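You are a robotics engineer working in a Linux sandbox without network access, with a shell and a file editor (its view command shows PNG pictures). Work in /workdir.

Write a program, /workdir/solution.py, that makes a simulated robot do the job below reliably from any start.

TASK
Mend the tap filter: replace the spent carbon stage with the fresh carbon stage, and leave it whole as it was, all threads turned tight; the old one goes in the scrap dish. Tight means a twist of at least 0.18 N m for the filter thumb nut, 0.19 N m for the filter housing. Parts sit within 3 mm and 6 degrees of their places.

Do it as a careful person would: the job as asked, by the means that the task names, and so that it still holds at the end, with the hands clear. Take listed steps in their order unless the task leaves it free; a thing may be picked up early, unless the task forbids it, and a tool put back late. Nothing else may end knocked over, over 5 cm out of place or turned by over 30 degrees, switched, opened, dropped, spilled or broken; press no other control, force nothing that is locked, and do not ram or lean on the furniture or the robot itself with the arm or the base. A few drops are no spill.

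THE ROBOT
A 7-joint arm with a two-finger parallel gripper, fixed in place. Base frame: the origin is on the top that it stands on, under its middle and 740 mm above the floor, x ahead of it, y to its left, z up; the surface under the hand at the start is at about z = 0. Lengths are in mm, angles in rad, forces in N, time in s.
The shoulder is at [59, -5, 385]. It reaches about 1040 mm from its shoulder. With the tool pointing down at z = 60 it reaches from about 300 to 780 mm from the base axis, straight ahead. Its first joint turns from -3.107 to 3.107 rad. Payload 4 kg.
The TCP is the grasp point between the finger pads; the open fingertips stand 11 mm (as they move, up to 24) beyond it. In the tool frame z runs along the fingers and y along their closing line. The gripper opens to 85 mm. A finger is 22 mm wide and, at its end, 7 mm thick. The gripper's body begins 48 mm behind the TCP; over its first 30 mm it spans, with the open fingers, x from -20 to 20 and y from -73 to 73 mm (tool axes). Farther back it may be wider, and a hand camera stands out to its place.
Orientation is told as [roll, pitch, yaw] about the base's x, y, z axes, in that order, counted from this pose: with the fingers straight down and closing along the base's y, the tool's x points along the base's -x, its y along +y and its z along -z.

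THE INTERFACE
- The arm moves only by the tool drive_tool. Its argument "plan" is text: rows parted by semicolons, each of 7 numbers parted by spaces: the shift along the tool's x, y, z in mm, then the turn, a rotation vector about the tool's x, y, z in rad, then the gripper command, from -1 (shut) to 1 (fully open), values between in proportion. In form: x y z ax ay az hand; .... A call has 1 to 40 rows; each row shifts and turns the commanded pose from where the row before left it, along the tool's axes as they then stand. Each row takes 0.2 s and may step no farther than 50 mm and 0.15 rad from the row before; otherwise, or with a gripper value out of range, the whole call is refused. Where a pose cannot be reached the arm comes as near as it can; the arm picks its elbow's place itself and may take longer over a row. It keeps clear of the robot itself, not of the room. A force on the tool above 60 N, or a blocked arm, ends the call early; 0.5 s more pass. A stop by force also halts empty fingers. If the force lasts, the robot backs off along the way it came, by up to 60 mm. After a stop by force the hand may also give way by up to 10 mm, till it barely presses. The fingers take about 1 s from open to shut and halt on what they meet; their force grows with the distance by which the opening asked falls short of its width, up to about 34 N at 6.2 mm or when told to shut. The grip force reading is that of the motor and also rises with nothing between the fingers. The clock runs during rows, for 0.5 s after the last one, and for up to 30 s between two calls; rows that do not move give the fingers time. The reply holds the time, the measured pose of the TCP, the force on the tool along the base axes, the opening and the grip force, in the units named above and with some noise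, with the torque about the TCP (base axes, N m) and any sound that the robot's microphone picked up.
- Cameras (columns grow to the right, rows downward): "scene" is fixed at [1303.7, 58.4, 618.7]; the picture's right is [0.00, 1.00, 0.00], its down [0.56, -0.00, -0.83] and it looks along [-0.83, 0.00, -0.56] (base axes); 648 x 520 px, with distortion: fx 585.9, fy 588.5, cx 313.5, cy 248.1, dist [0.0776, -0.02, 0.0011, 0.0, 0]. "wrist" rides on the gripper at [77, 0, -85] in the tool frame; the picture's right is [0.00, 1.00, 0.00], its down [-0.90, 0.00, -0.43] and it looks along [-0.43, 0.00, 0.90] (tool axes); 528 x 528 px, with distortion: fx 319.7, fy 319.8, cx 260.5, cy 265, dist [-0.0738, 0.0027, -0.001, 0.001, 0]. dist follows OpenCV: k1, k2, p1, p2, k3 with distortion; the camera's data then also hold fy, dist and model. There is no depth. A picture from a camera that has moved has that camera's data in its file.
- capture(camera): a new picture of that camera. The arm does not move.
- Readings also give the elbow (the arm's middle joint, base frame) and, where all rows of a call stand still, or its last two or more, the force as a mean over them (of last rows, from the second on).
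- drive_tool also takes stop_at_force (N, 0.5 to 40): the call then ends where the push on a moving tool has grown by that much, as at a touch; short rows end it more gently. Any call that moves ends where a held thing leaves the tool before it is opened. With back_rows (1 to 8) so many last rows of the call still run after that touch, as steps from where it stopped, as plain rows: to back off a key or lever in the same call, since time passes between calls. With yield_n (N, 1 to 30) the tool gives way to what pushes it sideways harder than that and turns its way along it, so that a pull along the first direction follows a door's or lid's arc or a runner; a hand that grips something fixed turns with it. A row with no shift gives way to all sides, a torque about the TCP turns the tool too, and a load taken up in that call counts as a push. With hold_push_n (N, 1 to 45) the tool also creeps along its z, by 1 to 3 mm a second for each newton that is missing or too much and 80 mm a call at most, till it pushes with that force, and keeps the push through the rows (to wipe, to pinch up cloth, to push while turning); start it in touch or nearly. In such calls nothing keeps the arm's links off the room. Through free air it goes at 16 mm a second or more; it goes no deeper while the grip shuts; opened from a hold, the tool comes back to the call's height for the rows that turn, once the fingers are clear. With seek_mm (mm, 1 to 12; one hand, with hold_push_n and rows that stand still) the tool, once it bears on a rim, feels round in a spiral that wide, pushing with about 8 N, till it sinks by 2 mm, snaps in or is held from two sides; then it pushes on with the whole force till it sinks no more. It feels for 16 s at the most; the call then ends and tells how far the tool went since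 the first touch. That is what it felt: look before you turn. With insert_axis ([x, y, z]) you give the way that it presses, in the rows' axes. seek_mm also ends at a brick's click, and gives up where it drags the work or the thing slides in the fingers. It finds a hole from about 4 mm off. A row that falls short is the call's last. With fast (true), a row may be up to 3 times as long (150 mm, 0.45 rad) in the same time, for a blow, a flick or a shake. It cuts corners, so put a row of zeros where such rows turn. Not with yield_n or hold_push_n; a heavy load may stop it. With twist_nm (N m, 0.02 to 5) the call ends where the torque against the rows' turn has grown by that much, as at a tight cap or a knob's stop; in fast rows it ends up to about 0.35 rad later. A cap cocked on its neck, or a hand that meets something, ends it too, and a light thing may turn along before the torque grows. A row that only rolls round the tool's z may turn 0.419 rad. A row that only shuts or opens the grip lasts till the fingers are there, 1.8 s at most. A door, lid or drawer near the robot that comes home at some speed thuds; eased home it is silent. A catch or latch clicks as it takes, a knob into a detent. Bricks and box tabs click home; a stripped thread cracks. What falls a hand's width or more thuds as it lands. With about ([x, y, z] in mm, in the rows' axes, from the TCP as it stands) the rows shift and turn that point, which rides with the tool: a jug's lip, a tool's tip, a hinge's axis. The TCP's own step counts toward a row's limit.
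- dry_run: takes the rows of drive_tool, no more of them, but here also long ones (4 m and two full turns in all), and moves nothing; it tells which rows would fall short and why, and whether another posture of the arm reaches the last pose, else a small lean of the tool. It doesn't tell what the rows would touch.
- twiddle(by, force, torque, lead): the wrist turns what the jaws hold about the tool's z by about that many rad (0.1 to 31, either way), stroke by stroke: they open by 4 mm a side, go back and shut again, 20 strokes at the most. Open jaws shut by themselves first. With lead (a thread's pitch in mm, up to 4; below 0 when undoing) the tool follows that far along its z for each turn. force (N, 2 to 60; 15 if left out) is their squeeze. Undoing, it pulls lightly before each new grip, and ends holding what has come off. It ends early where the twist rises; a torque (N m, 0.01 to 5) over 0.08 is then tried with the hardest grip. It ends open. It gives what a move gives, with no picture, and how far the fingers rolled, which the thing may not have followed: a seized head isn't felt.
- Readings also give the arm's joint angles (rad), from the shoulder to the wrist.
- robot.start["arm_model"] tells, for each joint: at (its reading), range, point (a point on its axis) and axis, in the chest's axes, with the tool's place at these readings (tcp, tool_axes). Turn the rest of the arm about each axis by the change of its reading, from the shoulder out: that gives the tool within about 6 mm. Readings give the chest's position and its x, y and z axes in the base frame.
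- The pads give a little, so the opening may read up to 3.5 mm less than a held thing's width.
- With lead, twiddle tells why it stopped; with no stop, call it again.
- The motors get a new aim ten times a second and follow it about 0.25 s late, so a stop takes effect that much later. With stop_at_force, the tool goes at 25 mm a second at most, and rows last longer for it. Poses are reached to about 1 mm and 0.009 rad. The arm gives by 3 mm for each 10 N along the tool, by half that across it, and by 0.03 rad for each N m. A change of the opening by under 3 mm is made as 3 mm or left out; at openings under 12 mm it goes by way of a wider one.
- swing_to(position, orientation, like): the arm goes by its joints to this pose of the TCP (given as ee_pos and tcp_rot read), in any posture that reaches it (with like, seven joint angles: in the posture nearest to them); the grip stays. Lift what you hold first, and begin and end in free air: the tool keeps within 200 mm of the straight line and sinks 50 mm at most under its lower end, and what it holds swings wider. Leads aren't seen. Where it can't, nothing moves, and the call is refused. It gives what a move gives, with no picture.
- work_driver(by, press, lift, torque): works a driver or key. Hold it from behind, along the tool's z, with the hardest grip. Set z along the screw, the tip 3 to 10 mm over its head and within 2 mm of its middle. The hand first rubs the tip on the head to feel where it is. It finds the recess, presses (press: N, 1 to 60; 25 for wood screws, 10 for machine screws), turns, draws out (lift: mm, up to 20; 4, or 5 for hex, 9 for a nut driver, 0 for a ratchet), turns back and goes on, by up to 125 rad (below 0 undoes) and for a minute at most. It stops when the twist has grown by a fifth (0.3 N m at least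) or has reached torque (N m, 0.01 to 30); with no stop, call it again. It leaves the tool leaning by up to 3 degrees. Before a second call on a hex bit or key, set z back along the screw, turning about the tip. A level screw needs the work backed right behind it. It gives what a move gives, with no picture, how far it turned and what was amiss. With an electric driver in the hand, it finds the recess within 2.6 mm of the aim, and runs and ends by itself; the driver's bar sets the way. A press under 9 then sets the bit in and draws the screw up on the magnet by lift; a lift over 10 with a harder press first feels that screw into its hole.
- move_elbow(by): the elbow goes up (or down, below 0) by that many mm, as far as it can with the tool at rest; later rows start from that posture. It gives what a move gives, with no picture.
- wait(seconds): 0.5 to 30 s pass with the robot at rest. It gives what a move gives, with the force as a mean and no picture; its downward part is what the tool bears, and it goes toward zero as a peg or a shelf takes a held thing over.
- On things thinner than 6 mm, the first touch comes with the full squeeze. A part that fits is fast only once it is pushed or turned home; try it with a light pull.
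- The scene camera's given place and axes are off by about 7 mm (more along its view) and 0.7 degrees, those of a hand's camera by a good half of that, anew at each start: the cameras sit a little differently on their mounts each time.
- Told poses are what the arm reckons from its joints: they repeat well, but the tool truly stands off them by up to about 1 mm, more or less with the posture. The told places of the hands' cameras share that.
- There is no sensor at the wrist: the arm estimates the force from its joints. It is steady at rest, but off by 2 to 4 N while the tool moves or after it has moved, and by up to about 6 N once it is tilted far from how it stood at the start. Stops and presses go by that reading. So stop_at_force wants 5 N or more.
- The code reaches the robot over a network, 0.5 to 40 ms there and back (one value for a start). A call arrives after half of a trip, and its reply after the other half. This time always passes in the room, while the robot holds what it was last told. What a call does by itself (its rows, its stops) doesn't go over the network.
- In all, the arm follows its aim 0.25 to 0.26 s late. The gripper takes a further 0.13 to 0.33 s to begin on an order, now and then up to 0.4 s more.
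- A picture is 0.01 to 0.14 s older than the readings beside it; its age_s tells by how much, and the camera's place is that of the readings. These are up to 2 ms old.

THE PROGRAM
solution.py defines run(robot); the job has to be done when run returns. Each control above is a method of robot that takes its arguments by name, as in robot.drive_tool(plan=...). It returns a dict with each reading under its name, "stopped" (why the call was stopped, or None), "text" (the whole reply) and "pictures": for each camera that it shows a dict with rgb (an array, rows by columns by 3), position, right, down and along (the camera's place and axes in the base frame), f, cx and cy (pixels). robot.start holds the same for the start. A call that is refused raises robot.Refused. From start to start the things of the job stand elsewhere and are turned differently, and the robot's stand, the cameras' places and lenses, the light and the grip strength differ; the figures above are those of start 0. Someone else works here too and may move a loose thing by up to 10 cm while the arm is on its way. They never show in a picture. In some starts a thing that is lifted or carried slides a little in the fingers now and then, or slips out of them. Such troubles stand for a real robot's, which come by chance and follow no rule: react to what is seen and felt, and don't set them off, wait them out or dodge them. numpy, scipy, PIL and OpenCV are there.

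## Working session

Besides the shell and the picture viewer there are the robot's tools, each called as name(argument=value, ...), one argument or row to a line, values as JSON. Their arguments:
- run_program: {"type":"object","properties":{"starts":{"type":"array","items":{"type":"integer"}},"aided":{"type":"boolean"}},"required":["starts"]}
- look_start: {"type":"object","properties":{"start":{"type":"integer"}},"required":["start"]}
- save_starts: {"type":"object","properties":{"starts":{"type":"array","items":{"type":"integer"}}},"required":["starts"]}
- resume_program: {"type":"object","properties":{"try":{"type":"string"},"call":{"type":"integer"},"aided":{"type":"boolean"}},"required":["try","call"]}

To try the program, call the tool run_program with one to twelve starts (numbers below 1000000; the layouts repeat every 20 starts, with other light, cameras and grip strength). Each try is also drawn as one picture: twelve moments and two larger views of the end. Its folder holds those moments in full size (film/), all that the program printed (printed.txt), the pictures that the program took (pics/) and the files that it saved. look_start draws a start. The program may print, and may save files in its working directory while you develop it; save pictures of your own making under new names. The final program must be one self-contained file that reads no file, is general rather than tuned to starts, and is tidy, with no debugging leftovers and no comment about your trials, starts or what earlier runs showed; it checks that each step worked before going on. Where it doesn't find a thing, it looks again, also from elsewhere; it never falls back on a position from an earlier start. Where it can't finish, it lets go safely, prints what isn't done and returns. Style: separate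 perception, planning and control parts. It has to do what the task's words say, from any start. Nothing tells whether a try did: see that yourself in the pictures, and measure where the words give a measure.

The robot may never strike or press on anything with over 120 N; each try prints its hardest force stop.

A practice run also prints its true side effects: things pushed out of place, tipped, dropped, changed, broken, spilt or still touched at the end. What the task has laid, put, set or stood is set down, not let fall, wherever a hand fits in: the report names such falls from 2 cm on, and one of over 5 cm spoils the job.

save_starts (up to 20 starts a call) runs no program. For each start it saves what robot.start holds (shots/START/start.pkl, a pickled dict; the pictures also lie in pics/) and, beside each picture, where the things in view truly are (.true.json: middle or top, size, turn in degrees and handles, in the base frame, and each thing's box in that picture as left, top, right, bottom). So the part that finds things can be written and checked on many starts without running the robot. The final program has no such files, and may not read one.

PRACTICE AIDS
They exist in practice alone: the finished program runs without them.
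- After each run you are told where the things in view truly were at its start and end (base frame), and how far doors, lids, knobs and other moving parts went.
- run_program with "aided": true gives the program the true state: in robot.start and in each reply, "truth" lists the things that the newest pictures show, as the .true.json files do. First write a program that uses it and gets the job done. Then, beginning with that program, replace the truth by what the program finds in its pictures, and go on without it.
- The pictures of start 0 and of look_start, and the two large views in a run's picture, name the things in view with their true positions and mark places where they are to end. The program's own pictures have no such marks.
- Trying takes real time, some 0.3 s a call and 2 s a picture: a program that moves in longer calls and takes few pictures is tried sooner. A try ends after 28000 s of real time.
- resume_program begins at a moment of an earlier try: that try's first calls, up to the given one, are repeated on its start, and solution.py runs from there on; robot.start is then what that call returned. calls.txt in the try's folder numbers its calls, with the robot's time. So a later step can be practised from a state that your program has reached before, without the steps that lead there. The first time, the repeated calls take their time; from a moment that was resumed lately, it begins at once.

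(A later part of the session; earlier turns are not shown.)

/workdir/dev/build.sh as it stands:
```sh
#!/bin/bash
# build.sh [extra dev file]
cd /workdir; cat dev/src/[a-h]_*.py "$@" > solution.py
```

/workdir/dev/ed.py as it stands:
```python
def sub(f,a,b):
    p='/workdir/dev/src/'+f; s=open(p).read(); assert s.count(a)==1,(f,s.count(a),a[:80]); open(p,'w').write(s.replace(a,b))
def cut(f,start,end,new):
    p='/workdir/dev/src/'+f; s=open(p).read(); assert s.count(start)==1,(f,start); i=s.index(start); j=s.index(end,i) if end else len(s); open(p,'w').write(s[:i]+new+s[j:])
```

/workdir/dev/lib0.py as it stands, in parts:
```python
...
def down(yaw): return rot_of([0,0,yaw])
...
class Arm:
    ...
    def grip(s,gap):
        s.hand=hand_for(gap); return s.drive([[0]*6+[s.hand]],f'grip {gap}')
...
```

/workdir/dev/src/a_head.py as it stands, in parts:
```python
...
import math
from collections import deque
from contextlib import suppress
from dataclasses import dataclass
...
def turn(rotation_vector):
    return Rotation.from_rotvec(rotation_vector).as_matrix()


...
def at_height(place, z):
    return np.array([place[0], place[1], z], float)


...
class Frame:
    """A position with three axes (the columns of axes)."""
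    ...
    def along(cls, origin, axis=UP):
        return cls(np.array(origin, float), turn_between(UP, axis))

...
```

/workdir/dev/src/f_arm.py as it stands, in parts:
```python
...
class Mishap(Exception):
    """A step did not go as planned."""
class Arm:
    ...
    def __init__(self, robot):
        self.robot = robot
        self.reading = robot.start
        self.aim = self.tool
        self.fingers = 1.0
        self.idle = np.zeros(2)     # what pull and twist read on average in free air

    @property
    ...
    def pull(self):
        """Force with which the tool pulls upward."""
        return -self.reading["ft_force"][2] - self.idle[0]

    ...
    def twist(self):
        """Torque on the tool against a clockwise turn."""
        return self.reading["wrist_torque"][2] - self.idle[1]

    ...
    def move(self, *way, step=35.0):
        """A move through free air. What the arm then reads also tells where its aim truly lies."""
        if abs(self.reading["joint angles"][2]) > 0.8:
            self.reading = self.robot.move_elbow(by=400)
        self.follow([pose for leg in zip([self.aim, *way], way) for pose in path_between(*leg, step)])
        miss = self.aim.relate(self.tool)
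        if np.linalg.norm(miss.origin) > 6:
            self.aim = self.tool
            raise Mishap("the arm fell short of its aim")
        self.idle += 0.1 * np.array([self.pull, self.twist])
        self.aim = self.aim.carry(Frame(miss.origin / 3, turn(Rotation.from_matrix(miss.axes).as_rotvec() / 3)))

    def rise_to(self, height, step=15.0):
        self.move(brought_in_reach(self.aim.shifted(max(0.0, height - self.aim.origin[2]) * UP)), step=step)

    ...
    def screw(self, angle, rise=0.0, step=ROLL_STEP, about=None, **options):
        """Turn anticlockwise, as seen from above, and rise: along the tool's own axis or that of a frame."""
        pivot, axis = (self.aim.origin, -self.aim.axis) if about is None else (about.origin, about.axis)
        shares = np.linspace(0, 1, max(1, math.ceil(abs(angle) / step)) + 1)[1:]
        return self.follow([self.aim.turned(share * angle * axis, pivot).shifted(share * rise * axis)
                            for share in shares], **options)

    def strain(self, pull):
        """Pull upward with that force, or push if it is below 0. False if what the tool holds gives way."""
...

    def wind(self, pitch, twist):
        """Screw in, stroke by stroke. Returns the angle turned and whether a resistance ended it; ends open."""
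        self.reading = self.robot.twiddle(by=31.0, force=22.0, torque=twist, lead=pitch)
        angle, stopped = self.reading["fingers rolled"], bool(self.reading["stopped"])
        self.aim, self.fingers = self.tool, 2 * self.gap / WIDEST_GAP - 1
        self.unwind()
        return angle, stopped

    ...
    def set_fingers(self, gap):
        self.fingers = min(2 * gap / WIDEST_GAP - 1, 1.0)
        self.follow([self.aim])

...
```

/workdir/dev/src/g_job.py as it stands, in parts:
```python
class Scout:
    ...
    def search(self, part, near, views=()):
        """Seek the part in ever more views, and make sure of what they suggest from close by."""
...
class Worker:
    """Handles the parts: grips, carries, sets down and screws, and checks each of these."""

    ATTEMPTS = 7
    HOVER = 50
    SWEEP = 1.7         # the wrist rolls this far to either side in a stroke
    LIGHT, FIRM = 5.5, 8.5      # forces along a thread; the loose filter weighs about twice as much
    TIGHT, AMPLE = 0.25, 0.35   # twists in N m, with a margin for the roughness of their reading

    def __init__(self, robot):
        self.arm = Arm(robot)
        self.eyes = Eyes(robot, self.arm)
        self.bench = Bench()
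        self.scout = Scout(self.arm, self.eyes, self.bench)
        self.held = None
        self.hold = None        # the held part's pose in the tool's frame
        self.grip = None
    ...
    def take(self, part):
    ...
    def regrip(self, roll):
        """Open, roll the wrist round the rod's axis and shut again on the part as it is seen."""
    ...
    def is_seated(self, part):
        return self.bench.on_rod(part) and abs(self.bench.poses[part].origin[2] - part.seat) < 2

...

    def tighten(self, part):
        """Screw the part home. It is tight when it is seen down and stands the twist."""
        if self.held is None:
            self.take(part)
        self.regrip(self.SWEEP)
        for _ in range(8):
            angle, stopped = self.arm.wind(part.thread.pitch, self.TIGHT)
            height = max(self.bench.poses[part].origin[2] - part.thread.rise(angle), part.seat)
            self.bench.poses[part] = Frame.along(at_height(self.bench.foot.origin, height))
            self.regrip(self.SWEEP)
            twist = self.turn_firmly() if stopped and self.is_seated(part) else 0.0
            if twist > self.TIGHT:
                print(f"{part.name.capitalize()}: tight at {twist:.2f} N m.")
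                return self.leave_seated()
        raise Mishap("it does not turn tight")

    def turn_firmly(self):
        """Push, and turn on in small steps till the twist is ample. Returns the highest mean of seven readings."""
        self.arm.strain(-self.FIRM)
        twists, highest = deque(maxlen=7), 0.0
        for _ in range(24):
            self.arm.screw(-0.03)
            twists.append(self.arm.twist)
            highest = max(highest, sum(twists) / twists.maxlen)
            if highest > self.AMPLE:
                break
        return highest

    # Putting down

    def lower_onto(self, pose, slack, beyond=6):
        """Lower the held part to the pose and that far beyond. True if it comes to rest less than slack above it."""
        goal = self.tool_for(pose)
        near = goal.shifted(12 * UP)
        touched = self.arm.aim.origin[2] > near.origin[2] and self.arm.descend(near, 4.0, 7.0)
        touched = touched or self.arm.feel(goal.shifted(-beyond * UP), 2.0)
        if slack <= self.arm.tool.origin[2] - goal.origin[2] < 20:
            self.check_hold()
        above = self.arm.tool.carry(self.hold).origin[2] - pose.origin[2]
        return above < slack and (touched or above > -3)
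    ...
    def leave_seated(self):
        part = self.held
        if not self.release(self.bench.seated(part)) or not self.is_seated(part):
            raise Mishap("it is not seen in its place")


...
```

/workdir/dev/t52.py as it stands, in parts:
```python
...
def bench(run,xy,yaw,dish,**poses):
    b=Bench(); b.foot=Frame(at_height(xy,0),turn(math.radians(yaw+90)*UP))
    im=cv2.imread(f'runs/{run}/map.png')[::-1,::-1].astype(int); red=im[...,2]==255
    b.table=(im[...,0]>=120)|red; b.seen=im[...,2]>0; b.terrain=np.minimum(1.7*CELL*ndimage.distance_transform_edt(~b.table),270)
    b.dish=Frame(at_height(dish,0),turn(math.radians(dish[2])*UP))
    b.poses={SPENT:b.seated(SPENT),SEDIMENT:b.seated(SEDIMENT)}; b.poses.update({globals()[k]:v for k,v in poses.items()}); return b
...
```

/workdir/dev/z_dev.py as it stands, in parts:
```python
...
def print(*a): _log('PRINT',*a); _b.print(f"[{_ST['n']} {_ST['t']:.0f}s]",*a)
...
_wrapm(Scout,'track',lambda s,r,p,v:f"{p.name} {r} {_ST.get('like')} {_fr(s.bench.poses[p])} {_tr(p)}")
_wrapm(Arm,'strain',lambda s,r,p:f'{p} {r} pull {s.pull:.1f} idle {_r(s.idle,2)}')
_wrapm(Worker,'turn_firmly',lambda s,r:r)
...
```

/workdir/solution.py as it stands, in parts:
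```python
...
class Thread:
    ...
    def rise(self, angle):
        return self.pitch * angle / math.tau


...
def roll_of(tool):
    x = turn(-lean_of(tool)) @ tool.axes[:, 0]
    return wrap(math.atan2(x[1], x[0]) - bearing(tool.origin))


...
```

```bash
cd /workdir; cat > /tmp/e.py <<'E'
import sys; sys.path.insert(0,'dev')
from ed import *
sub('g_job.py','''    TIGHT, AMPLE = 0.25, 0.35   # twists in N m, with a margin for the roughness of their reading
''','''    SNUG, TIGHT, AMPLE = 0.12, 0.22, 0.35       # twists in N m
''')
cut('g_job.py','    def tighten(self, part):','    # Putting down','''    def tighten(self, part):
        """Screw the part home, till it has stood an ample twist or twice a tight one."""
        if self.held is None:
            self.take(part)
        self.regrip(self.SWEEP)
        twists = [0.0]
        for _ in range(12):
            if twists[-1] < self.SNUG and not self.wind_down(part):
                continue
            twists.append(self.turn_firmly())
            second, highest = sorted(twists)[-2:]
            if highest > self.AMPLE or second > self.TIGHT:
                print(f"{part.name.capitalize()}: tight at {highest:.2f} N m.")
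                return self.leave_seated()
            self.regrip(roll_of(self.arm.aim) if twists[-1] >= self.SNUG else self.SWEEP)
        raise Mishap("it does not turn tight")

    def wind_down(self, part):
        """Screw the part in and grip it anew. True if it resisted and is seen down."""
        angle, stopped = self.arm.wind(part.thread.pitch)
        height = max(self.bench.poses[part].origin[2] - part.thread.rise(angle), part.seat)
        self.bench.poses[part] = Frame.along(at_height(self.bench.foot.origin, height))
        self.regrip(self.SWEEP)
        return stopped and self.is_seated(part)

    def turn_firmly(self):
        """Push, turn on a little and open. Returns the twist, counted from the reading's zero before and after."""
        level = self.arm.aim.origin[2]
        self.arm.strain(-self.FIRM)
        before, twists = self.arm.twist, []
        for _ in range(5):
            self.arm.screw(-0.05)
            twists.append(self.arm.twist)
        self.arm.set_fingers(self.grip.release_gap)
        zero = (before + self.arm.twist) / 2
        self.arm.rise_to(level)
        return np.mean(twists) - zero

''')
sub('a_head.py','from collections import deque\n','')
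sub('f_arm.py','''        self.idle = np.zeros(2)     # what pull and twist read on average in free air
''','''        self.idle_pull = 0.0    # what the pull reads on average in free air
''')
sub('f_arm.py','''[2] - self.idle[0]''','''[2] - self.idle_pull''')
sub('f_arm.py','''        """Torque on the tool against a clockwise turn."""
        return self.reading["wrist_torque"][2] - self.idle[1]''','''        """Torque on the tool against a clockwise turn. Its zero drifts while the arm moves."""
        return self.reading["wrist_torque"][2]''')
sub('f_arm.py','''self.idle += 0.1 * np.array([self.pull, self.twist])''','''self.idle_pull += 0.1 * self.pull''')
sub('f_arm.py','''def wind(self, pitch, twist):''','''def wind(self, pitch):''')
sub('f_arm.py','''torque=twist, lead=pitch''','''torque=0.25, lead=pitch''')
E
python3 /tmp/e.py; sed -i 's/idle {_r(s.idle,2)}/idle {s.idle_pull:.1f}/' dev/z_dev.py; dev/build.sh; awk 'length>120' solution.py | wc -l; grep -n "idle" solution.py; dev/build.sh dev/z_dev.py
cat > dev/t46.py <<'E'
import re,sys
for run in sys.argv[1:]:
    out=[];on=False;foot=None
    for l in open(f'runs/{run}/log.txt'):
        if ' track_foot ' in l and 'T [' in l: foot=l.split()[-1]
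        if ' wind (' in l: out.append('W'+re.search(r'wind \((.*)\)',l)[1].replace(', True','!').replace(', False','')); on=True
        elif re.search(r'  turn_firmly ',l): out.append(f'<{float(l.split()[-1]):.2f}>')
        elif on and '  track ' in l and 'yaw' in l: out.append(f"{float(l.split()[-1]):.0f}/{float(foot):.0f}")
        elif 'plan_grip' in l and on: on=False; out.append('||')
    print(run[4:],' '.join(out))
E
```

```text
0
1060:        self.idle_pull = 0.0    # what the pull reads on average in free air
1074:        return -self.reading["ft_force"][2] - self.idle_pull
1108:        self.idle_pull += 0.1 * self.pull
```

run_program(
  starts=[741,749,714,719,700,705,712,707],
  aided=true,
)

```text
start 741: the program ran to its end; ended at 913 s after 549 calls; force stops 0; side effects: none; picture: runs/054_start741/film.png
truly, at the start (base frame, mm): filter foot middle [424.0, 214.0, 62.0], turned 66.0 degrees; mineral stage middle [443.0, 201.0, 36.0], turned 66.0 degrees; fresh carbon stage middle [589.0, 288.0, 12.0], turned 10.0 degrees; sediment stage middle [443.0, 201.0, 84.0], turned 66.0 degrees; filter thumb nut middle [443.0, 201.0, 103.0], turned 66.0 degrees; filter housing middle [443.0, 201.0, 83.0], turned 66.0 degrees; spent carbon stage middle [443.0, 201.0, 60.0], turned 66.0 degrees; filter scrap top [642.0, 446.0, 5.0], turned 40.0 degrees; leaflet middle [346.0, 561.0, 133.0], turned 27.0 degrees
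truly, at the end (base frame, mm): filter foot middle [425.0, 211.0, 62.0], turned 62.0 degrees; mineral stage middle [444.0, 197.0, 36.0], turned 63.0 degrees; fresh carbon stage middle [444.0, 197.0, 60.0], turned -70.0 degrees; sediment stage middle [444.0, 197.0, 84.0], turned 47.0 degrees; filter thumb nut middle [444.0, 197.0, 103.0], turned -140.0 degrees; filter housing middle [444.0, 197.0, 83.0], turned 110.0 degrees; spent carbon stage middle [643.0, 448.0, 17.0], turned 58.0 degrees; filter scrap top [642.0, 446.0, 5.0], turned 40.0 degrees; leaflet middle [346.0, 561.0, 133.0], turned 27.0 degrees; scrap dish middle [642.0, 446.0, 13.0], turned 40.0 degrees
[294 417s] Spent carbon stage: stopped in row 5: the held thing left the tool; the commanded pose is now the measured one.
[488 800s] Thumb nut: tight at 0.40 N m.
[544 906s] Housing: tight at 0.46 N m.
[549 913s] The filter is mended.

start 749: the program ran to its end; ended at 876 s after 507 calls; force stops 0; side effects: none; picture: runs/054_start749/film.png
truly, at the start (base frame, mm): filter foot middle [605.0, -190.0, 62.0], turned 141.0 degrees; mineral stage middle [622.0, -175.0, 36.0], turned 141.0 degrees; fresh carbon stage middle [401.0, -236.0, 12.0], turned -51.0 degrees; sediment stage middle [622.0, -175.0, 84.0], turned 141.0 degrees; filter housing middle [622.0, -175.0, 83.0], turned 141.0 degrees; spent carbon stage middle [622.0, -175.0, 60.0], turned 141.0 degrees; filter scrap top [345.0, -121.0, 5.0], turned 144.0 degrees; scrap dish middle [345.0, -121.0, 13.0], turned 144.0 degrees
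truly, at the end (base frame, mm): filter foot middle [606.0, -189.0, 62.0], turned 138.0 degrees; mineral stage middle [624.0, -175.0, 36.0], turned 138.0 degrees; fresh carbon stage middle [624.0, -175.0, 60.0], turned 40.0 degrees; sediment stage middle [624.0, -175.0, 84.0], turned 153.0 degrees; filter housing middle [623.0, -175.0, 83.0], turned -165.0 degrees; spent carbon stage middle [343.0, -121.0, 17.0], turned 171.0 degrees; filter scrap top [345.0, -121.0, 5.0], turned 144.0 degrees; scrap dish middle [345.0, -121.0, 13.0], turned 144.0 degrees
[445 757s] Thumb nut: tight at 0.49 N m.
[502 869s] Housing: tight at 0.71 N m.
[507 876s] The filter is mended.

start 714: the program ran to its end; ended at 899 s after 541 calls; force stops 0; side effects: none; picture: runs/054_start714/film.png
truly, at the start (base frame, mm): filter foot middle [424.0, 273.0, 62.0], turned -46.0 degrees; mineral stage middle [406.0, 260.0, 36.0], turned -46.0 degrees; fresh carbon stage middle [681.0, 137.0, 12.0], turned 12.0 degrees; sediment stage middle [406.0, 260.0, 84.0], turned -46.0 degrees; filter thumb nut middle [406.0, 260.0, 103.0], turned -46.0 degrees; filter housing middle [406.0, 260.0, 83.0], turned -46.0 degrees; spent carbon stage middle [406.0, 260.0, 60.0], turned -46.0 degrees; filter scrap top [729.0, 283.0, 5.0], turned 10.0 degrees; scrap dish middle [729.0, 283.0, 13.0], turned 10.0 degrees
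truly, at the end (base frame, mm): filter foot middle [425.0, 273.0, 62.0], turned -45.0 degrees; mineral stage middle [407.0, 260.0, 36.0], turned -45.0 degrees; fresh carbon stage middle [407.0, 260.0, 60.0], turned -38.0 degrees; sediment stage middle [406.0, 260.0, 84.0], turned -45.0 degrees; filter thumb nut middle [407.0, 260.0, 103.0], turned -47.0 degrees; filter housing middle [407.0, 260.0, 83.0], turned -13.0 degrees; spent carbon stage middle [728.0, 285.0, 17.0], turned -120.0 degrees; filter scrap top [729.0, 283.0, 5.0], turned 10.0 degrees; leaflet middle [615.0, 555.0, 133.0], turned -1.0 degrees; scrap dish middle [729.0, 283.0, 13.0], turned 10.0 degrees
[481 780s] Thumb nut: tight at 0.30 N m.
[536 893s] Housing: tight at 0.66 N m.
[541 899s] The filter is mended.

start 719: the program ran to its end; ended at 870 s after 516 calls; force stops 0; side effects: none; picture: runs/054_start719/film.png
truly, at the start (base frame, mm): filter foot middle [525.0, -354.0, 62.0], turned 106.0 degrees; mineral stage middle [547.0, -351.0, 36.0], turned 106.0 degrees; fresh carbon stage middle [434.0, -225.0, 12.0], turned 12.0 degrees; sediment stage middle [547.0, -351.0, 84.0], turned 106.0 degrees; filter thumb nut middle [547.0, -351.0, 103.0], turned 106.0 degrees; filter housing middle [547.0, -351.0, 83.0], turned 106.0 degrees; spent carbon stage middle [547.0, -351.0, 60.0], turned 106.0 degrees; filter scrap top [564.0, -38.0, 5.0], turned 171.0 degrees; leaflet middle [229.0, -409.0, 133.0], turned 132.0 degrees; scrap dish middle [564.0, -38.0, 13.0], turned 171.0 degrees
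truly, at the end (base frame, mm): filter foot middle [527.0, -356.0, 62.0], turned 109.0 degrees; mineral stage middle [550.0, -353.0, 36.0], turned 109.0 degrees; fresh carbon stage middle [550.0, -352.0, 60.0], turned 57.0 degrees; sediment stage middle [550.0, -353.0, 84.0], turned 122.0 degrees; filter thumb nut middle [550.0, -352.0, 103.0], turned -123.0 degrees; filter housing middle [550.0, -352.0, 83.0], turned 167.0 degrees; spent carbon stage middle [564.0, -36.0, 17.0], turned 151.0 degrees; filter scrap top [564.0, -38.0, 5.0], turned 171.0 degrees; leaflet middle [229.0, -409.0, 133.0], turned 132.0 degrees; scrap dish middle [564.0, -38.0, 13.0], turned 171.0 degrees
[453 749s] Thumb nut: tight at 0.51 N m.
[511 864s] Housing: tight at 0.42 N m.
[516 870s] The filter is mended.

start 700: the program ran to its end; ended at 862 s after 489 calls; force stops 0; side effects: none; picture: runs/054_start700/film.png
truly, at the start (base frame, mm): filter foot middle [514.0, 173.0, 62.0], turned -48.0 degrees; mineral stage middle [495.0, 160.0, 36.0], turned -48.0 degrees; fresh carbon stage middle [672.0, -2.0, 12.0], turned -101.0 degrees; sediment stage middle [495.0, 160.0, 84.0], turned -48.0 degrees; filter housing middle [495.0, 160.0, 83.0], turned -48.0 degrees; spent carbon stage middle [495.0, 160.0, 60.0], turned -48.0 degrees; filter scrap top [758.0, 174.0, 5.0], turned -36.0 degrees; leaflet middle [577.0, 444.0, 133.0], turned 9.0 degrees
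truly, at the end (base frame, mm): filter foot middle [514.0, 173.0, 62.0], turned -48.0 degrees; mineral stage middle [495.0, 160.0, 36.0], turned -48.0 degrees; fresh carbon stage middle [495.0, 160.0, 60.0], turned 154.0 degrees; sediment stage middle [495.0, 161.0, 84.0], turned -49.0 degrees; filter housing middle [495.0, 160.0, 83.0], turned 38.0 degrees; spent carbon stage middle [761.0, 172.0, 17.0], turned -48.0 degrees; filter scrap top [758.0, 174.0, 5.0], turned -36.0 degrees; leaflet middle [577.0, 444.0, 133.0], turned 9.0 degrees; scrap dish middle [758.0, 174.0, 13.0], turned -36.0 degrees
[429 743s] Thumb nut: tight at 0.56 N m.
[484 856s] Housing: tight at 0.56 N m.
[489 862s] The filter is mended.

start 705: the program ran to its end; ended at 863 s after 497 calls; force stops 0; side effects: none; picture: runs/054_start705/film.png
truly, at the start (base frame, mm): filter foot middle [416.0, 183.0, 62.0], turned -175.0 degrees; mineral stage middle [417.0, 205.0, 36.0], turned -175.0 degrees; fresh carbon stage middle [268.0, 337.0, 12.0], turned 63.0 degrees; sediment stage middle [417.0, 205.0, 84.0], turned -175.0 degrees; filter housing middle [417.0, 205.0, 83.0], turned -175.0 degrees; spent carbon stage middle [417.0, 205.0, 60.0], turned -175.0 degrees; filter scrap top [189.0, 194.0, 5.0], turned -180.0 degrees; scrap dish middle [189.0, 194.0, 13.0], turned -180.0 degrees
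truly, at the end (base frame, mm): filter foot middle [413.0, 186.0, 62.0], turned -174.0 degrees; mineral stage middle [414.0, 209.0, 36.0], turned -174.0 degrees; fresh carbon stage middle [415.0, 209.0, 60.0], turned 92.0 degrees; sediment stage middle [415.0, 209.0, 84.0], turned -114.0 degrees; filter housing middle [414.0, 208.0, 83.0], turned -117.0 degrees; spent carbon stage middle [189.0, 193.0, 17.0], turned 172.0 degrees; filter scrap top [189.0, 194.0, 5.0], turned -180.0 degrees; leaflet middle [381.0, -86.0, 133.0], turned -168.0 degrees; scrap dish middle [189.0, 194.0, 13.0], turned -180.0 degrees
[437 744s] Thumb nut: tight at 0.33 N m.
[492 856s] Housing: tight at 0.69 N m.
[497 862s] The filter is mended.

start 712: the program ran to its end; ended at 889 s after 515 calls; force stops 0; side effects: none; picture: runs/054_start712/film.png
truly, at the start (base frame, mm): filter foot middle [523.0, 226.0, 62.0], turned -7.0 degrees; mineral stage middle [516.0, 205.0, 36.0], turned -7.0 degrees; fresh carbon stage middle [713.0, 83.0, 12.0], turned 40.0 degrees; sediment stage middle [516.0, 205.0, 84.0], turned -7.0 degrees; filter thumb nut middle [516.0, 205.0, 103.0], turned -7.0 degrees; filter housing middle [516.0, 205.0, 83.0], turned -7.0 degrees; spent carbon stage middle [516.0, 205.0, 60.0], turned -7.0 degrees; filter scrap top [738.0, 275.0, 5.0], turned -24.0 degrees
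truly, at the end (base frame, mm): filter foot middle [522.0, 226.0, 62.0], turned -7.0 degrees; mineral stage middle [516.0, 204.0, 36.0], turned -8.0 degrees; fresh carbon stage middle [516.0, 204.0, 60.0], turned -50.0 degrees; sediment stage middle [517.0, 204.0, 84.0], turned 7.0 degrees; filter thumb nut middle [516.0, 204.0, 103.0], turned -29.0 degrees; filter housing middle [516.0, 204.0, 83.0], turned 51.0 degrees; spent carbon stage middle [740.0, 277.0, 17.0], turned -25.0 degrees; filter scrap top [738.0, 275.0, 5.0], turned -24.0 degrees; scrap dish middle [738.0, 275.0, 13.0], turned -24.0 degrees
[455 769s] Thumb nut: tight at 0.39 N m.
[510 882s] Housing: tight at 0.45 N m.
[515 889s] The filter is mended.

start 707: the program ran to its end; ended at 895 s after 530 calls; force stops 0; side effects: none; picture: runs/054_start707/film.png
truly, at the start (base frame, mm): filter foot middle [624.0, -163.0, 62.0], turned 150.0 degrees; mineral stage middle [639.0, -145.0, 36.0], turned 150.0 degrees; fresh carbon stage middle [371.0, -364.0, 12.0], turned 68.0 degrees; sediment stage middle [639.0, -145.0, 84.0], turned 150.0 degrees; filter thumb nut middle [639.0, -145.0, 103.0], turned 150.0 degrees; filter housing middle [639.0, -145.0, 83.0], turned 150.0 degrees; spent carbon stage middle [639.0, -145.0, 60.0], turned 150.0 degrees; filter scrap top [328.0, -212.0, 5.0], turned -25.0 degrees; scrap dish middle [328.0, -212.0, 13.0], turned -25.0 degrees
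truly, at the end (base frame, mm): filter foot middle [625.0, -163.0, 62.0], turned 149.0 degrees; mineral stage middle [639.0, -145.0, 36.0], turned 150.0 degrees; fresh carbon stage middle [640.0, -146.0, 60.0], turned -173.0 degrees; sediment stage middle [640.0, -146.0, 84.0], turned -121.0 degrees; filter thumb nut middle [639.0, -145.0, 103.0], turned 166.0 degrees; filter housing middle [639.0, -145.0, 83.0], turned -151.0 degrees; spent carbon stage middle [328.0, -216.0, 17.0], turned 135.0 degrees; filter scrap top [328.0, -212.0, 5.0], turned -25.0 degrees; scrap dish middle [328.0, -212.0, 13.0], turned -25.0 degrees
[465 770s] Thumb nut: tight at 0.41 N m.
[525 888s] Housing: tight at 0.62 N m.
[530 895s] The filter is mended.
```

```bash
cd /workdir; dev/build.sh; python3 -c "import solution; print('ok')"; wc -l solution.py; awk 'length>120' solution.py | wc -l; grep -n -i -E "truth|open\(|pickle|imwrite|\.save|start 0|trial|run 0|debug" solution.py | head; ls runs | tail -15
```

```text
ok
1779 solution.py
0
443:        def residuals(trial):
444:            miss = misses(trial, marks) / (0.3 * reach)
445:            return np.concatenate([np.sqrt(weight * np.log1p(miss ** 2)) * np.sign(miss), trial])
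1449:                self.lower_and_open()
1458:    def lower_and_open(self):
049_start751
049_start753
049_start754
050_start741
051_start749
052_start749
053_start741
054_start700
054_start705
054_start707
054_start712
054_start714
054_start719
054_start741
054_start749
```

```bash
cd /workdir; sed -n 1,420p solution.py
```

```text
"""Replace the spent carbon stage of the tap filter and close the filter again.

The file has four parts: what is known of the things, perception, planning and
control. The job at the end of the file puts them together. Lengths are in mm,
angles in rad, in the robot's base frame.
"""
import math
from contextlib import suppress
from dataclasses import dataclass
from functools import lru_cache, partial
from itertools import chain, product

import cv2
import numpy as np
from scipy import ndimage
from scipy.optimize import least_squares
from scipy.spatial.transform import Rotation

UP = np.array([0.0, 0.0, 1.0])


def unit(vector):
    return vector / np.linalg.norm(vector, axis=-1, keepdims=True)


def turn(rotation_vector):
    return Rotation.from_rotvec(rotation_vector).as_matrix()


def turn_between(a, b):
    """The shortest rotation that takes the direction a to the direction b."""
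    normal = np.cross(a, b)
    size = np.linalg.norm(normal)
    if size < 1e-9:
        return np.eye(3) if a @ b > 0 else turn([math.pi, 0, 0])
    return turn(normal / size * math.atan2(size, a @ b))


def wrap(angle):
    return (angle + math.pi) % math.tau - math.pi


def heading(angle):
    return np.array([math.cos(angle), math.sin(angle), 0.0])


def circle(radius, z, count):
    angle = np.linspace(0, math.tau, count, endpoint=False)
    return np.column_stack([radius * np.cos(angle), radius * np.sin(angle), np.full(count, z)])


def dots_along(corners, spacing):
    """Evenly spaced points on the line through these corners."""
    corners = np.asarray(corners, float)
    return np.vstack([np.linspace(a, b, math.ceil(np.linalg.norm(b - a) / spacing) + 1)
                      for a, b in zip(corners, corners[1:])])


def at_height(place, z):
    return np.array([place[0], place[1], z], float)


def apart(a, b):
    """Distance between two places, seen from above."""
    return math.hypot(a[0] - b[0], a[1] - b[1])


@dataclass
class Frame:
    """A position with three axes (the columns of axes)."""
    origin: np.ndarray
    axes: np.ndarray

    @classmethod
    def along(cls, origin, axis=UP):
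        return cls(np.array(origin, float), turn_between(UP, axis))

    @property
    def axis(self):
        return self.axes[:, 2]

    @property
    def tilt(self):
        return math.acos(np.clip(self.axis[2], -1, 1))

    def shifted(self, shift):
        return Frame(self.origin + shift, self.axes)

    def turned(self, rotation_vector, pivot):
        rotation = turn(rotation_vector)
        return Frame(pivot + rotation @ (self.origin - pivot), rotation @ self.axes)

    def inverse(self):
        return Frame(-self.origin @ self.axes, self.axes.T)

    def to_world(self, points):
        return np.asarray(points, float) @ self.axes.T + self.origin

    def to_local(self, points):
        return (np.asarray(points, float) - self.origin) @ self.axes

    def carry(self, local):
        """The frame that is given in this one, in the world."""
        return Frame(self.to_world(local.origin), self.axes @ local.axes)

    def relate(self, other):
        """The other frame, given in this one."""
        return self.inverse().carry(other)


# ----------------------------------------------------------------------------
# What is known of the things
# ----------------------------------------------------------------------------

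@dataclass(frozen=True)
class Shape:
    """A round body. Its frame lies in the middle of its underside, z along its axis."""
    solids: tuple       # (radius, low, high): cylinders that fill it
    rings: tuple        # (radius, z): circular edges
    walls: tuple = ()   # (radius, low, high): sides that show as straight edges

    @property
    def radius(self):
        return max(radius for radius, _, _ in self.solids)

    @property
    def height(self):
        return max(high for _, _, high in self.solids)

    def corners(self):
        return np.vstack([circle(radius, z, 24) for radius, *ends in self.solids for z in ends])

    def contains(self, points, margin):
        """Which of the points lie in the body, grown by the margin."""
        distance, z = np.hypot(points[..., 0], points[..., 1]), points[..., 2]
        return np.any([(distance < radius + margin) & (z > low - margin) & (z < high + margin)
                       for radius, low, high in self.solids], axis=0)


@dataclass(frozen=True)
class Grip:
    height: float       # of the gripped point on the part's axis
    depth: float        # how far that point lies beyond the TCP
    width: float        # the opening that the fingers then read

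    @property
    def opening(self):
        return self.width + 19

    @property
    def release_gap(self):
        return self.width + 13


@dataclass(frozen=True)
class Thread:
    pitch: float
    turn: float         # from where it takes to where it is tight

    def rise(self, angle):
        return self.pitch * angle / math.tau


@dataclass(frozen=True)
class Part:
    name: str
    shape: Shape
    colour: tuple
    patch: tuple        # (radius, z) of a circle within the coloured portion
    seat: float         # height of its underside in the closed filter
    end_grip: Grip
    side_grips: tuple   # for when it lies, the handiest first
    head_grips: tuple = ()      # for when it stands on its head
    thread: Thread = None

    def grips(self, pose):
        return [self.end_grip] if pose.tilt < 0.8 else self.side_grips if pose.tilt < 2.6 else self.head_grips

    def middle(self, pose):
        return pose.to_world(self.shape.height / 2 * UP)

    def lowest(self, pose):
        return pose.to_world(self.shape.corners())[:, 2].min()

    def highest(self, pose):
        return pose.to_world(self.shape.corners())[:, 2].max()


# Limits of log(red / green), log(blue / green) and log(brightness), counted from the table's wood.
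USUAL_WOOD = (0.15, -0.23, 4.85)
WOOD = ((-0.045, 0.03), (-0.07, 0.03), (-0.8, 0.45))
BLUE = ((-1.6, -0.23), (0.39, 1.5), (-2.0, 0.6))
TEAL = ((-0.42, -0.185), (0.1, 0.33), (-0.7, 0.5))
BLACK = ((-0.3, -0.02), (0.1, 0.42), (-2.6, -0.45))
WHITE = ((-0.2, -0.02), (0.08, 0.32), (-0.15, 0.9))
OLIVE = ((-0.03, 0.25), (-0.5, -0.07), (-1.6, -0.2))

STAGE = Shape(solids=((24, 0.5, 22.5), (22.5, 0, 24)),
              rings=((24.3, 22.7), (6.7, 24), (24.3, 0.3), (6.7, 0)), walls=((24.4, 1, 22),))
STAGE_GRIP = Grip(14, 12, 47.7)
NUT_GRIP = Grip(9, 16, 31.2)
BODY_GRIPS = tuple(Grip(height, 12, 59) for height in (72, 86, 55, 35, 18))
FRESH = Part("fresh carbon stage", STAGE, BLACK, (11, 20), 48, STAGE_GRIP, (STAGE_GRIP,))
SPENT = Part("spent carbon stage", STAGE, OLIVE, (11, 20), 48, STAGE_GRIP, (STAGE_GRIP,))
SEDIMENT = Part("sediment stage", STAGE, WHITE, (11, 20), 72, STAGE_GRIP, (STAGE_GRIP,))
NUT = Part("thumb nut",
           Shape(solids=((15.2, 3.6, 14), (14.8, 14, 15), (10.8, 0, 4)),
                 rings=((15.1, 14.9), (4.35, 15), (15.3, 3.6), (10.8, 0), (4.35, 0)), walls=((15.5, 3, 15),)),
           BLUE, (10, 12), 96, NUT_GRIP, (NUT_GRIP,), (Grip(5, 15, 31.2), Grip(-1.5, 14.5, 31.2)), Thread(1.25, 37.7))
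HOUSING = Part("housing",
               Shape(solids=((29.5, 0, 97), (27, 97, 101), (16.6, 101, 117)),
                     rings=((16.75, 117.3), (29.8, 96.8), (27, 0)), walls=((29.8, 8, 95), (18.2, 103, 117))),
               BLUE, (11, 108), 24, Grip(110, 15, 36), BODY_GRIPS, BODY_GRIPS, Thread(3.0, 12.6))

FOOT = Shape(solids=((58, 0, 22),), rings=((58.5, 22), (35.25, 31.5), (31.75, 31)))
CLOSED_FILTER = Part("filter",
                     Shape(solids=FOOT.solids + tuple((radius, low + HOUSING.seat, high + HOUSING.seat)
                                                      for radius, low, high in HOUSING.shape.solids),
                           rings=((16.75, 141.3), (29.8, 120.9), (58.5, 22))),
                     BLUE, (20, 123), 0, HOUSING.end_grip, ())
MINERAL_TOP = 48
ROD_TOP = 108
CORE = Shape(solids=((24, 22, MINERAL_TOP), (5, 22, 95), (3.5, 22, ROD_TOP)), rings=())
# Middle lines of the two pipes, in the foot's frame, whose x points to the spout.
SPOUT = ((54, 0, 22), (81, 0, 55), (84, 0, 108), (87, 6, 119), (102, 42, 118), (104, 47, 96))
INLET = ((34, -50, 16), (46, -68, 16))
DISH_HALF_SIZE = (65, 55)
DISH_FLOOR, DISH_RIM = 5, 25

SHOULDER = np.array([60.0, 0.0, 385.0])
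UPPER_ARM, FOREARM, WRIST_BEHIND_TCP = 421, 314, 310
WRIST_REACH = (265, 722)
WIDEST_GAP = 85
POINTING_DOWN = np.diag([-1.0, 1.0, -1.0])


def finger_boxes(gap):
    """Boxes (low corner, high corner) in the tool's frame that cover the fingers."""
    tip = np.interp(gap, [0, 35, 48, 60, 72, 85], [24, 22.5, 21, 19, 16, 11])
    heel = np.interp(gap, [0, 85], [48, 33])
    boxes = []
    for side in (-1, 1):
        for half_x, near, far, back, front in ((11.5, 0, 8, -18, tip), (15, 5, 16, -30, tip - 4),
                                               (21, 2, heel, -75, tip - 35)):
            low, high = sorted((side * (gap / 2 + near), side * (gap / 2 + far)))
            boxes.append(((-half_x, low, back), (half_x, high, front)))
    return boxes


PALM_BOX = ((-24, -75, -80), (24, 75, -46))
WRIST_BOXES = (((-42, -48, -360), (42, 48, -78)),
               ((50, -28, -130), (103, 28, -62)),
               ((-60, -28, -145), (-40, 28, -106)))


# ----------------------------------------------------------------------------
# Perception
# ----------------------------------------------------------------------------

EDGE_STRENGTH = 0.05


def camera_frame(picture):
    return Frame(np.array(picture["position"], float),
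                 np.array([picture["right"], picture["down"], picture["along"]], float).T)


class View:
    """One picture, with its camera's geometry and its colours relative to the table."""

    def __init__(self, picture, told=None, mount=None, tool=None, gap=None):
        self.told = told or camera_frame(picture)
        self.mount = np.zeros(6) if mount is None else mount
        self.tool, self.gap = tool, gap
        self.focal = np.array([picture["f"], picture.get("fy", picture["f"])], float)
        self.centre = np.array([picture["cx"], picture["cy"]], float)
        self.distortion = np.array(picture.get("dist", np.zeros(5)), float)
        rgb = np.asarray(picture["rgb"], np.float32)
        self.size = np.array(rgb.shape[1::-1])
        self.smooth = cv2.GaussianBlur(rgb, (0, 0), 0.8)
        self.colour = self._colours()

    def camera(self, mount=None):
        """The camera's frame: the told one, shifted and turned by the mounting error."""
        mount = self.mount if mount is None else mount
        return self.told.carry(Frame(mount[:3], turn(mount[3:])))

    def project(self, points, mount=None):
        local = self.camera(mount).to_local(points)
        flat = np.clip(local[..., :2] / np.maximum(local[..., 2:], 1.0), -1.6, 1.6)
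        x, y = flat[..., 0], flat[..., 1]
        k1, k2, p1, p2, k3 = self.distortion
        r2 = x * x + y * y
        radial = 1 + r2 * (k1 + r2 * (k2 + r2 * k3))
        bent = np.stack([x * radial + 2 * p1 * x * y + p2 * (r2 + 2 * x * x),
                         y * radial + p1 * (r2 + 2 * y * y) + 2 * p2 * x * y], -1)
        return bent * self.focal + self.centre

    def scale_at(self, point):
        """Pixels to the millimetre at that point."""
        return self.focal[0] / max(self.camera().to_local(point)[2], 1.0)

    def shows(self, points, margin=3):
        """Which points lie in the picture and are not behind the gripper."""
        pixels = self.project(points)
        shown = np.all((pixels >= margin) & (pixels < self.size - margin), axis=-1)
        if self.tool is None:
            return shown
        eye = self.tool.to_local(self.camera().origin)
        way = self.tool.to_local(points[shown]) - eye
        way[np.abs(way) < 1e-6] = 1e-6
        hidden = np.zeros(len(way), bool)
        for low, high in np.array([PALM_BOX, *finger_boxes(self.gap)]):
            a, b = (low - 1 - eye) / way, (high + 1 - eye) / way
            enter, leave = np.minimum(a, b).max(-1), np.maximum(a, b).min(-1)
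            hidden |= (enter < leave) & (enter < 1) & (leave > 0)
        shown[shown] = ~hidden
        return shown

    def sees(self, colour, points):
        """Which of the points show that colour."""
        pixels = np.clip(np.rint(self.project(points)).astype(int), 0, self.size - 1)
        found = self.colour[pixels[..., 1], pixels[..., 0]]
        low, high = np.array(colour, np.float32).T
        return np.all((found >= low) & (found <= high), axis=-1)

    def _colours(self):
        """Red over green, blue over green and brightness, as logarithms counted from the wood's."""
        log = np.log(cv2.GaussianBlur(self.smooth, (0, 0), 0.9) + 4)
        colour = np.dstack([log[..., 0] - log[..., 1], log[..., 2] - log[..., 1], log.mean(-1)])
        sample = colour[::5, ::5].reshape(-1, 3)
        sample = sample[(sample[:, 0] > 0) & (sample[:, 1] < -0.1) & (sample[:, 2] > 3.8)]
        if len(sample) < 100:
            return colour - np.array(USUAL_WOOD, np.float32)
        # Wood is the yellowest large surface: walls and floor are redder.
        yellowness = -sample[:, 1] - 0.5 * sample[:, 0]
        wood = np.median(sample[yellowness >= np.percentile(yellowness, 70)], axis=0)
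        for _ in range(4):
            near = np.linalg.norm(sample[:, :2] - wood[:2], axis=1) < 0.04
            wood = np.median(sample[near], axis=0) if near.any() else wood
        return colour - wood


def behind(points, eye, bodies):
    """Which points are hidden from the eye by the bodies, each a (shape, pose)."""
    steps = np.arange(1.0, 130.0, 2.5)[:, None, None]
    samples = points + steps * unit(eye - points)
    hidden = np.zeros(len(points), bool)
    for shape, pose in bodies:
        hidden |= shape.contains(pose.to_local(samples), -0.25).any(axis=0)
    return hidden


def outline(view, shape, pose, others=()):
    """Visible points on the shape's edges (in its own frame) and their normals in the picture."""
    eye = view.camera().origin
    points, tangents = [], []
    for radius, z in shape.rings:
        points.append(circle(radius, z, int(np.clip(3 * radius, 20, 90))))
        tangents.append(np.cross(UP, points[-1]) / radius)
    x, y, _ = pose.to_local(eye)
    for radius, low, high in shape.walls:
        if math.hypot(x, y) > 2 * radius:
            z = np.arange(low + 2, high - 1, 2.5)
            for side in (-1, 1):
                angle = math.atan2(y, x) + side * math.acos(radius / math.hypot(x, y))
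                points.append(radius * heading(angle) + z[:, None] * UP)
                tangents.append(np.tile(UP, (len(z), 1)))
    points, tangents = np.vstack(points), np.vstack(tangents)
    world = pose.to_world(points)
    keep = view.shows(world, margin=6) & ~behind(world, eye, [(shape, pose), *others])
    along = unit(view.project(pose.to_world(points + 0.2 * tangents)) - view.project(world) + 1e-9)
    return points[keep], np.column_stack([-along[keep, 1], along[keep, 0]])


def find_edges(view, pixels, normals, reach):
    """For each pixel: the offset of the best colour edge along its normal, and the edge's strength."""
    step = 0.5
    offsets = np.arange(-reach - 1.5, reach + 1.51, step)
    profile = 0
    for aside in (-1.2, 0.0, 1.2):
        start = pixels + aside * np.column_stack([normals[:, 1], -normals[:, 0]])
        grid = (start[:, None] + offsets[:, None] * normals[:, None]).astype(np.float32)
        profile = profile + cv2.remap(view.smooth, grid[..., 0], grid[..., 1], cv2.INTER_CUBIC,
                                      borderMode=cv2.BORDER_REPLICATE) / 3
    level = profile.mean(axis=(1, 2))[:, None] + 40
    strength = np.linalg.norm(profile[:, 2:] - profile[:, :-2], axis=-1) / level
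    before, here, after = strength[:, :-2], strength[:, 1:-1], strength[:, 2:]
    offsets = offsets[2:-2]
    worth = np.where((here >= before) & (here > after), here, 0) * np.exp(-0.5 * (offsets / reach) ** 2)
    rows, best = np.arange(len(pixels)), worth.argmax(1)
    a, b, c = before[rows, best], here[rows, best], after[rows, best]
    fine = np.clip(0.5 * (a - c) / np.minimum(a - 2 * b + c, -1e-6), -0.5, 0.5)
    return offsets[best] + fine * step, np.where(worth[rows, best] > 0, b, 0)


@dataclass
class Fit:
    pose: Frame
    support: float      # share of the outline that lies on edges of the pictures
    mount: np.ndarray


def fit_shape(views, shape, pose, spread, axes=np.eye(3), others=(), mount_spread=None,
              reaches=(4.0, 2.5, 1.5, 1.5)):
    """Pull the shape's outline onto the pictures' edges.

    spread tells how far the pose may be off: three shifts and three turns along the
    given axes, 0 where it is fixed. With mount_spread the hand camera's mounting
    error is fitted too.
    """
    spread = np.concatenate([spread, np.zeros(6) if mount_spread is None else mount_spread])
    free = np.flatnonzero(spread)
    mount = views[0].mount.copy()

    def unpack(values):
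        change = np.zeros(12)
        change[free] = values * spread[free]
        moved = Frame(pose.origin + axes @ change[:3], turn(axes @ change[3:6]) @ pose.axes)
        return moved, None if mount_spread is None else mount + change[6:]
```

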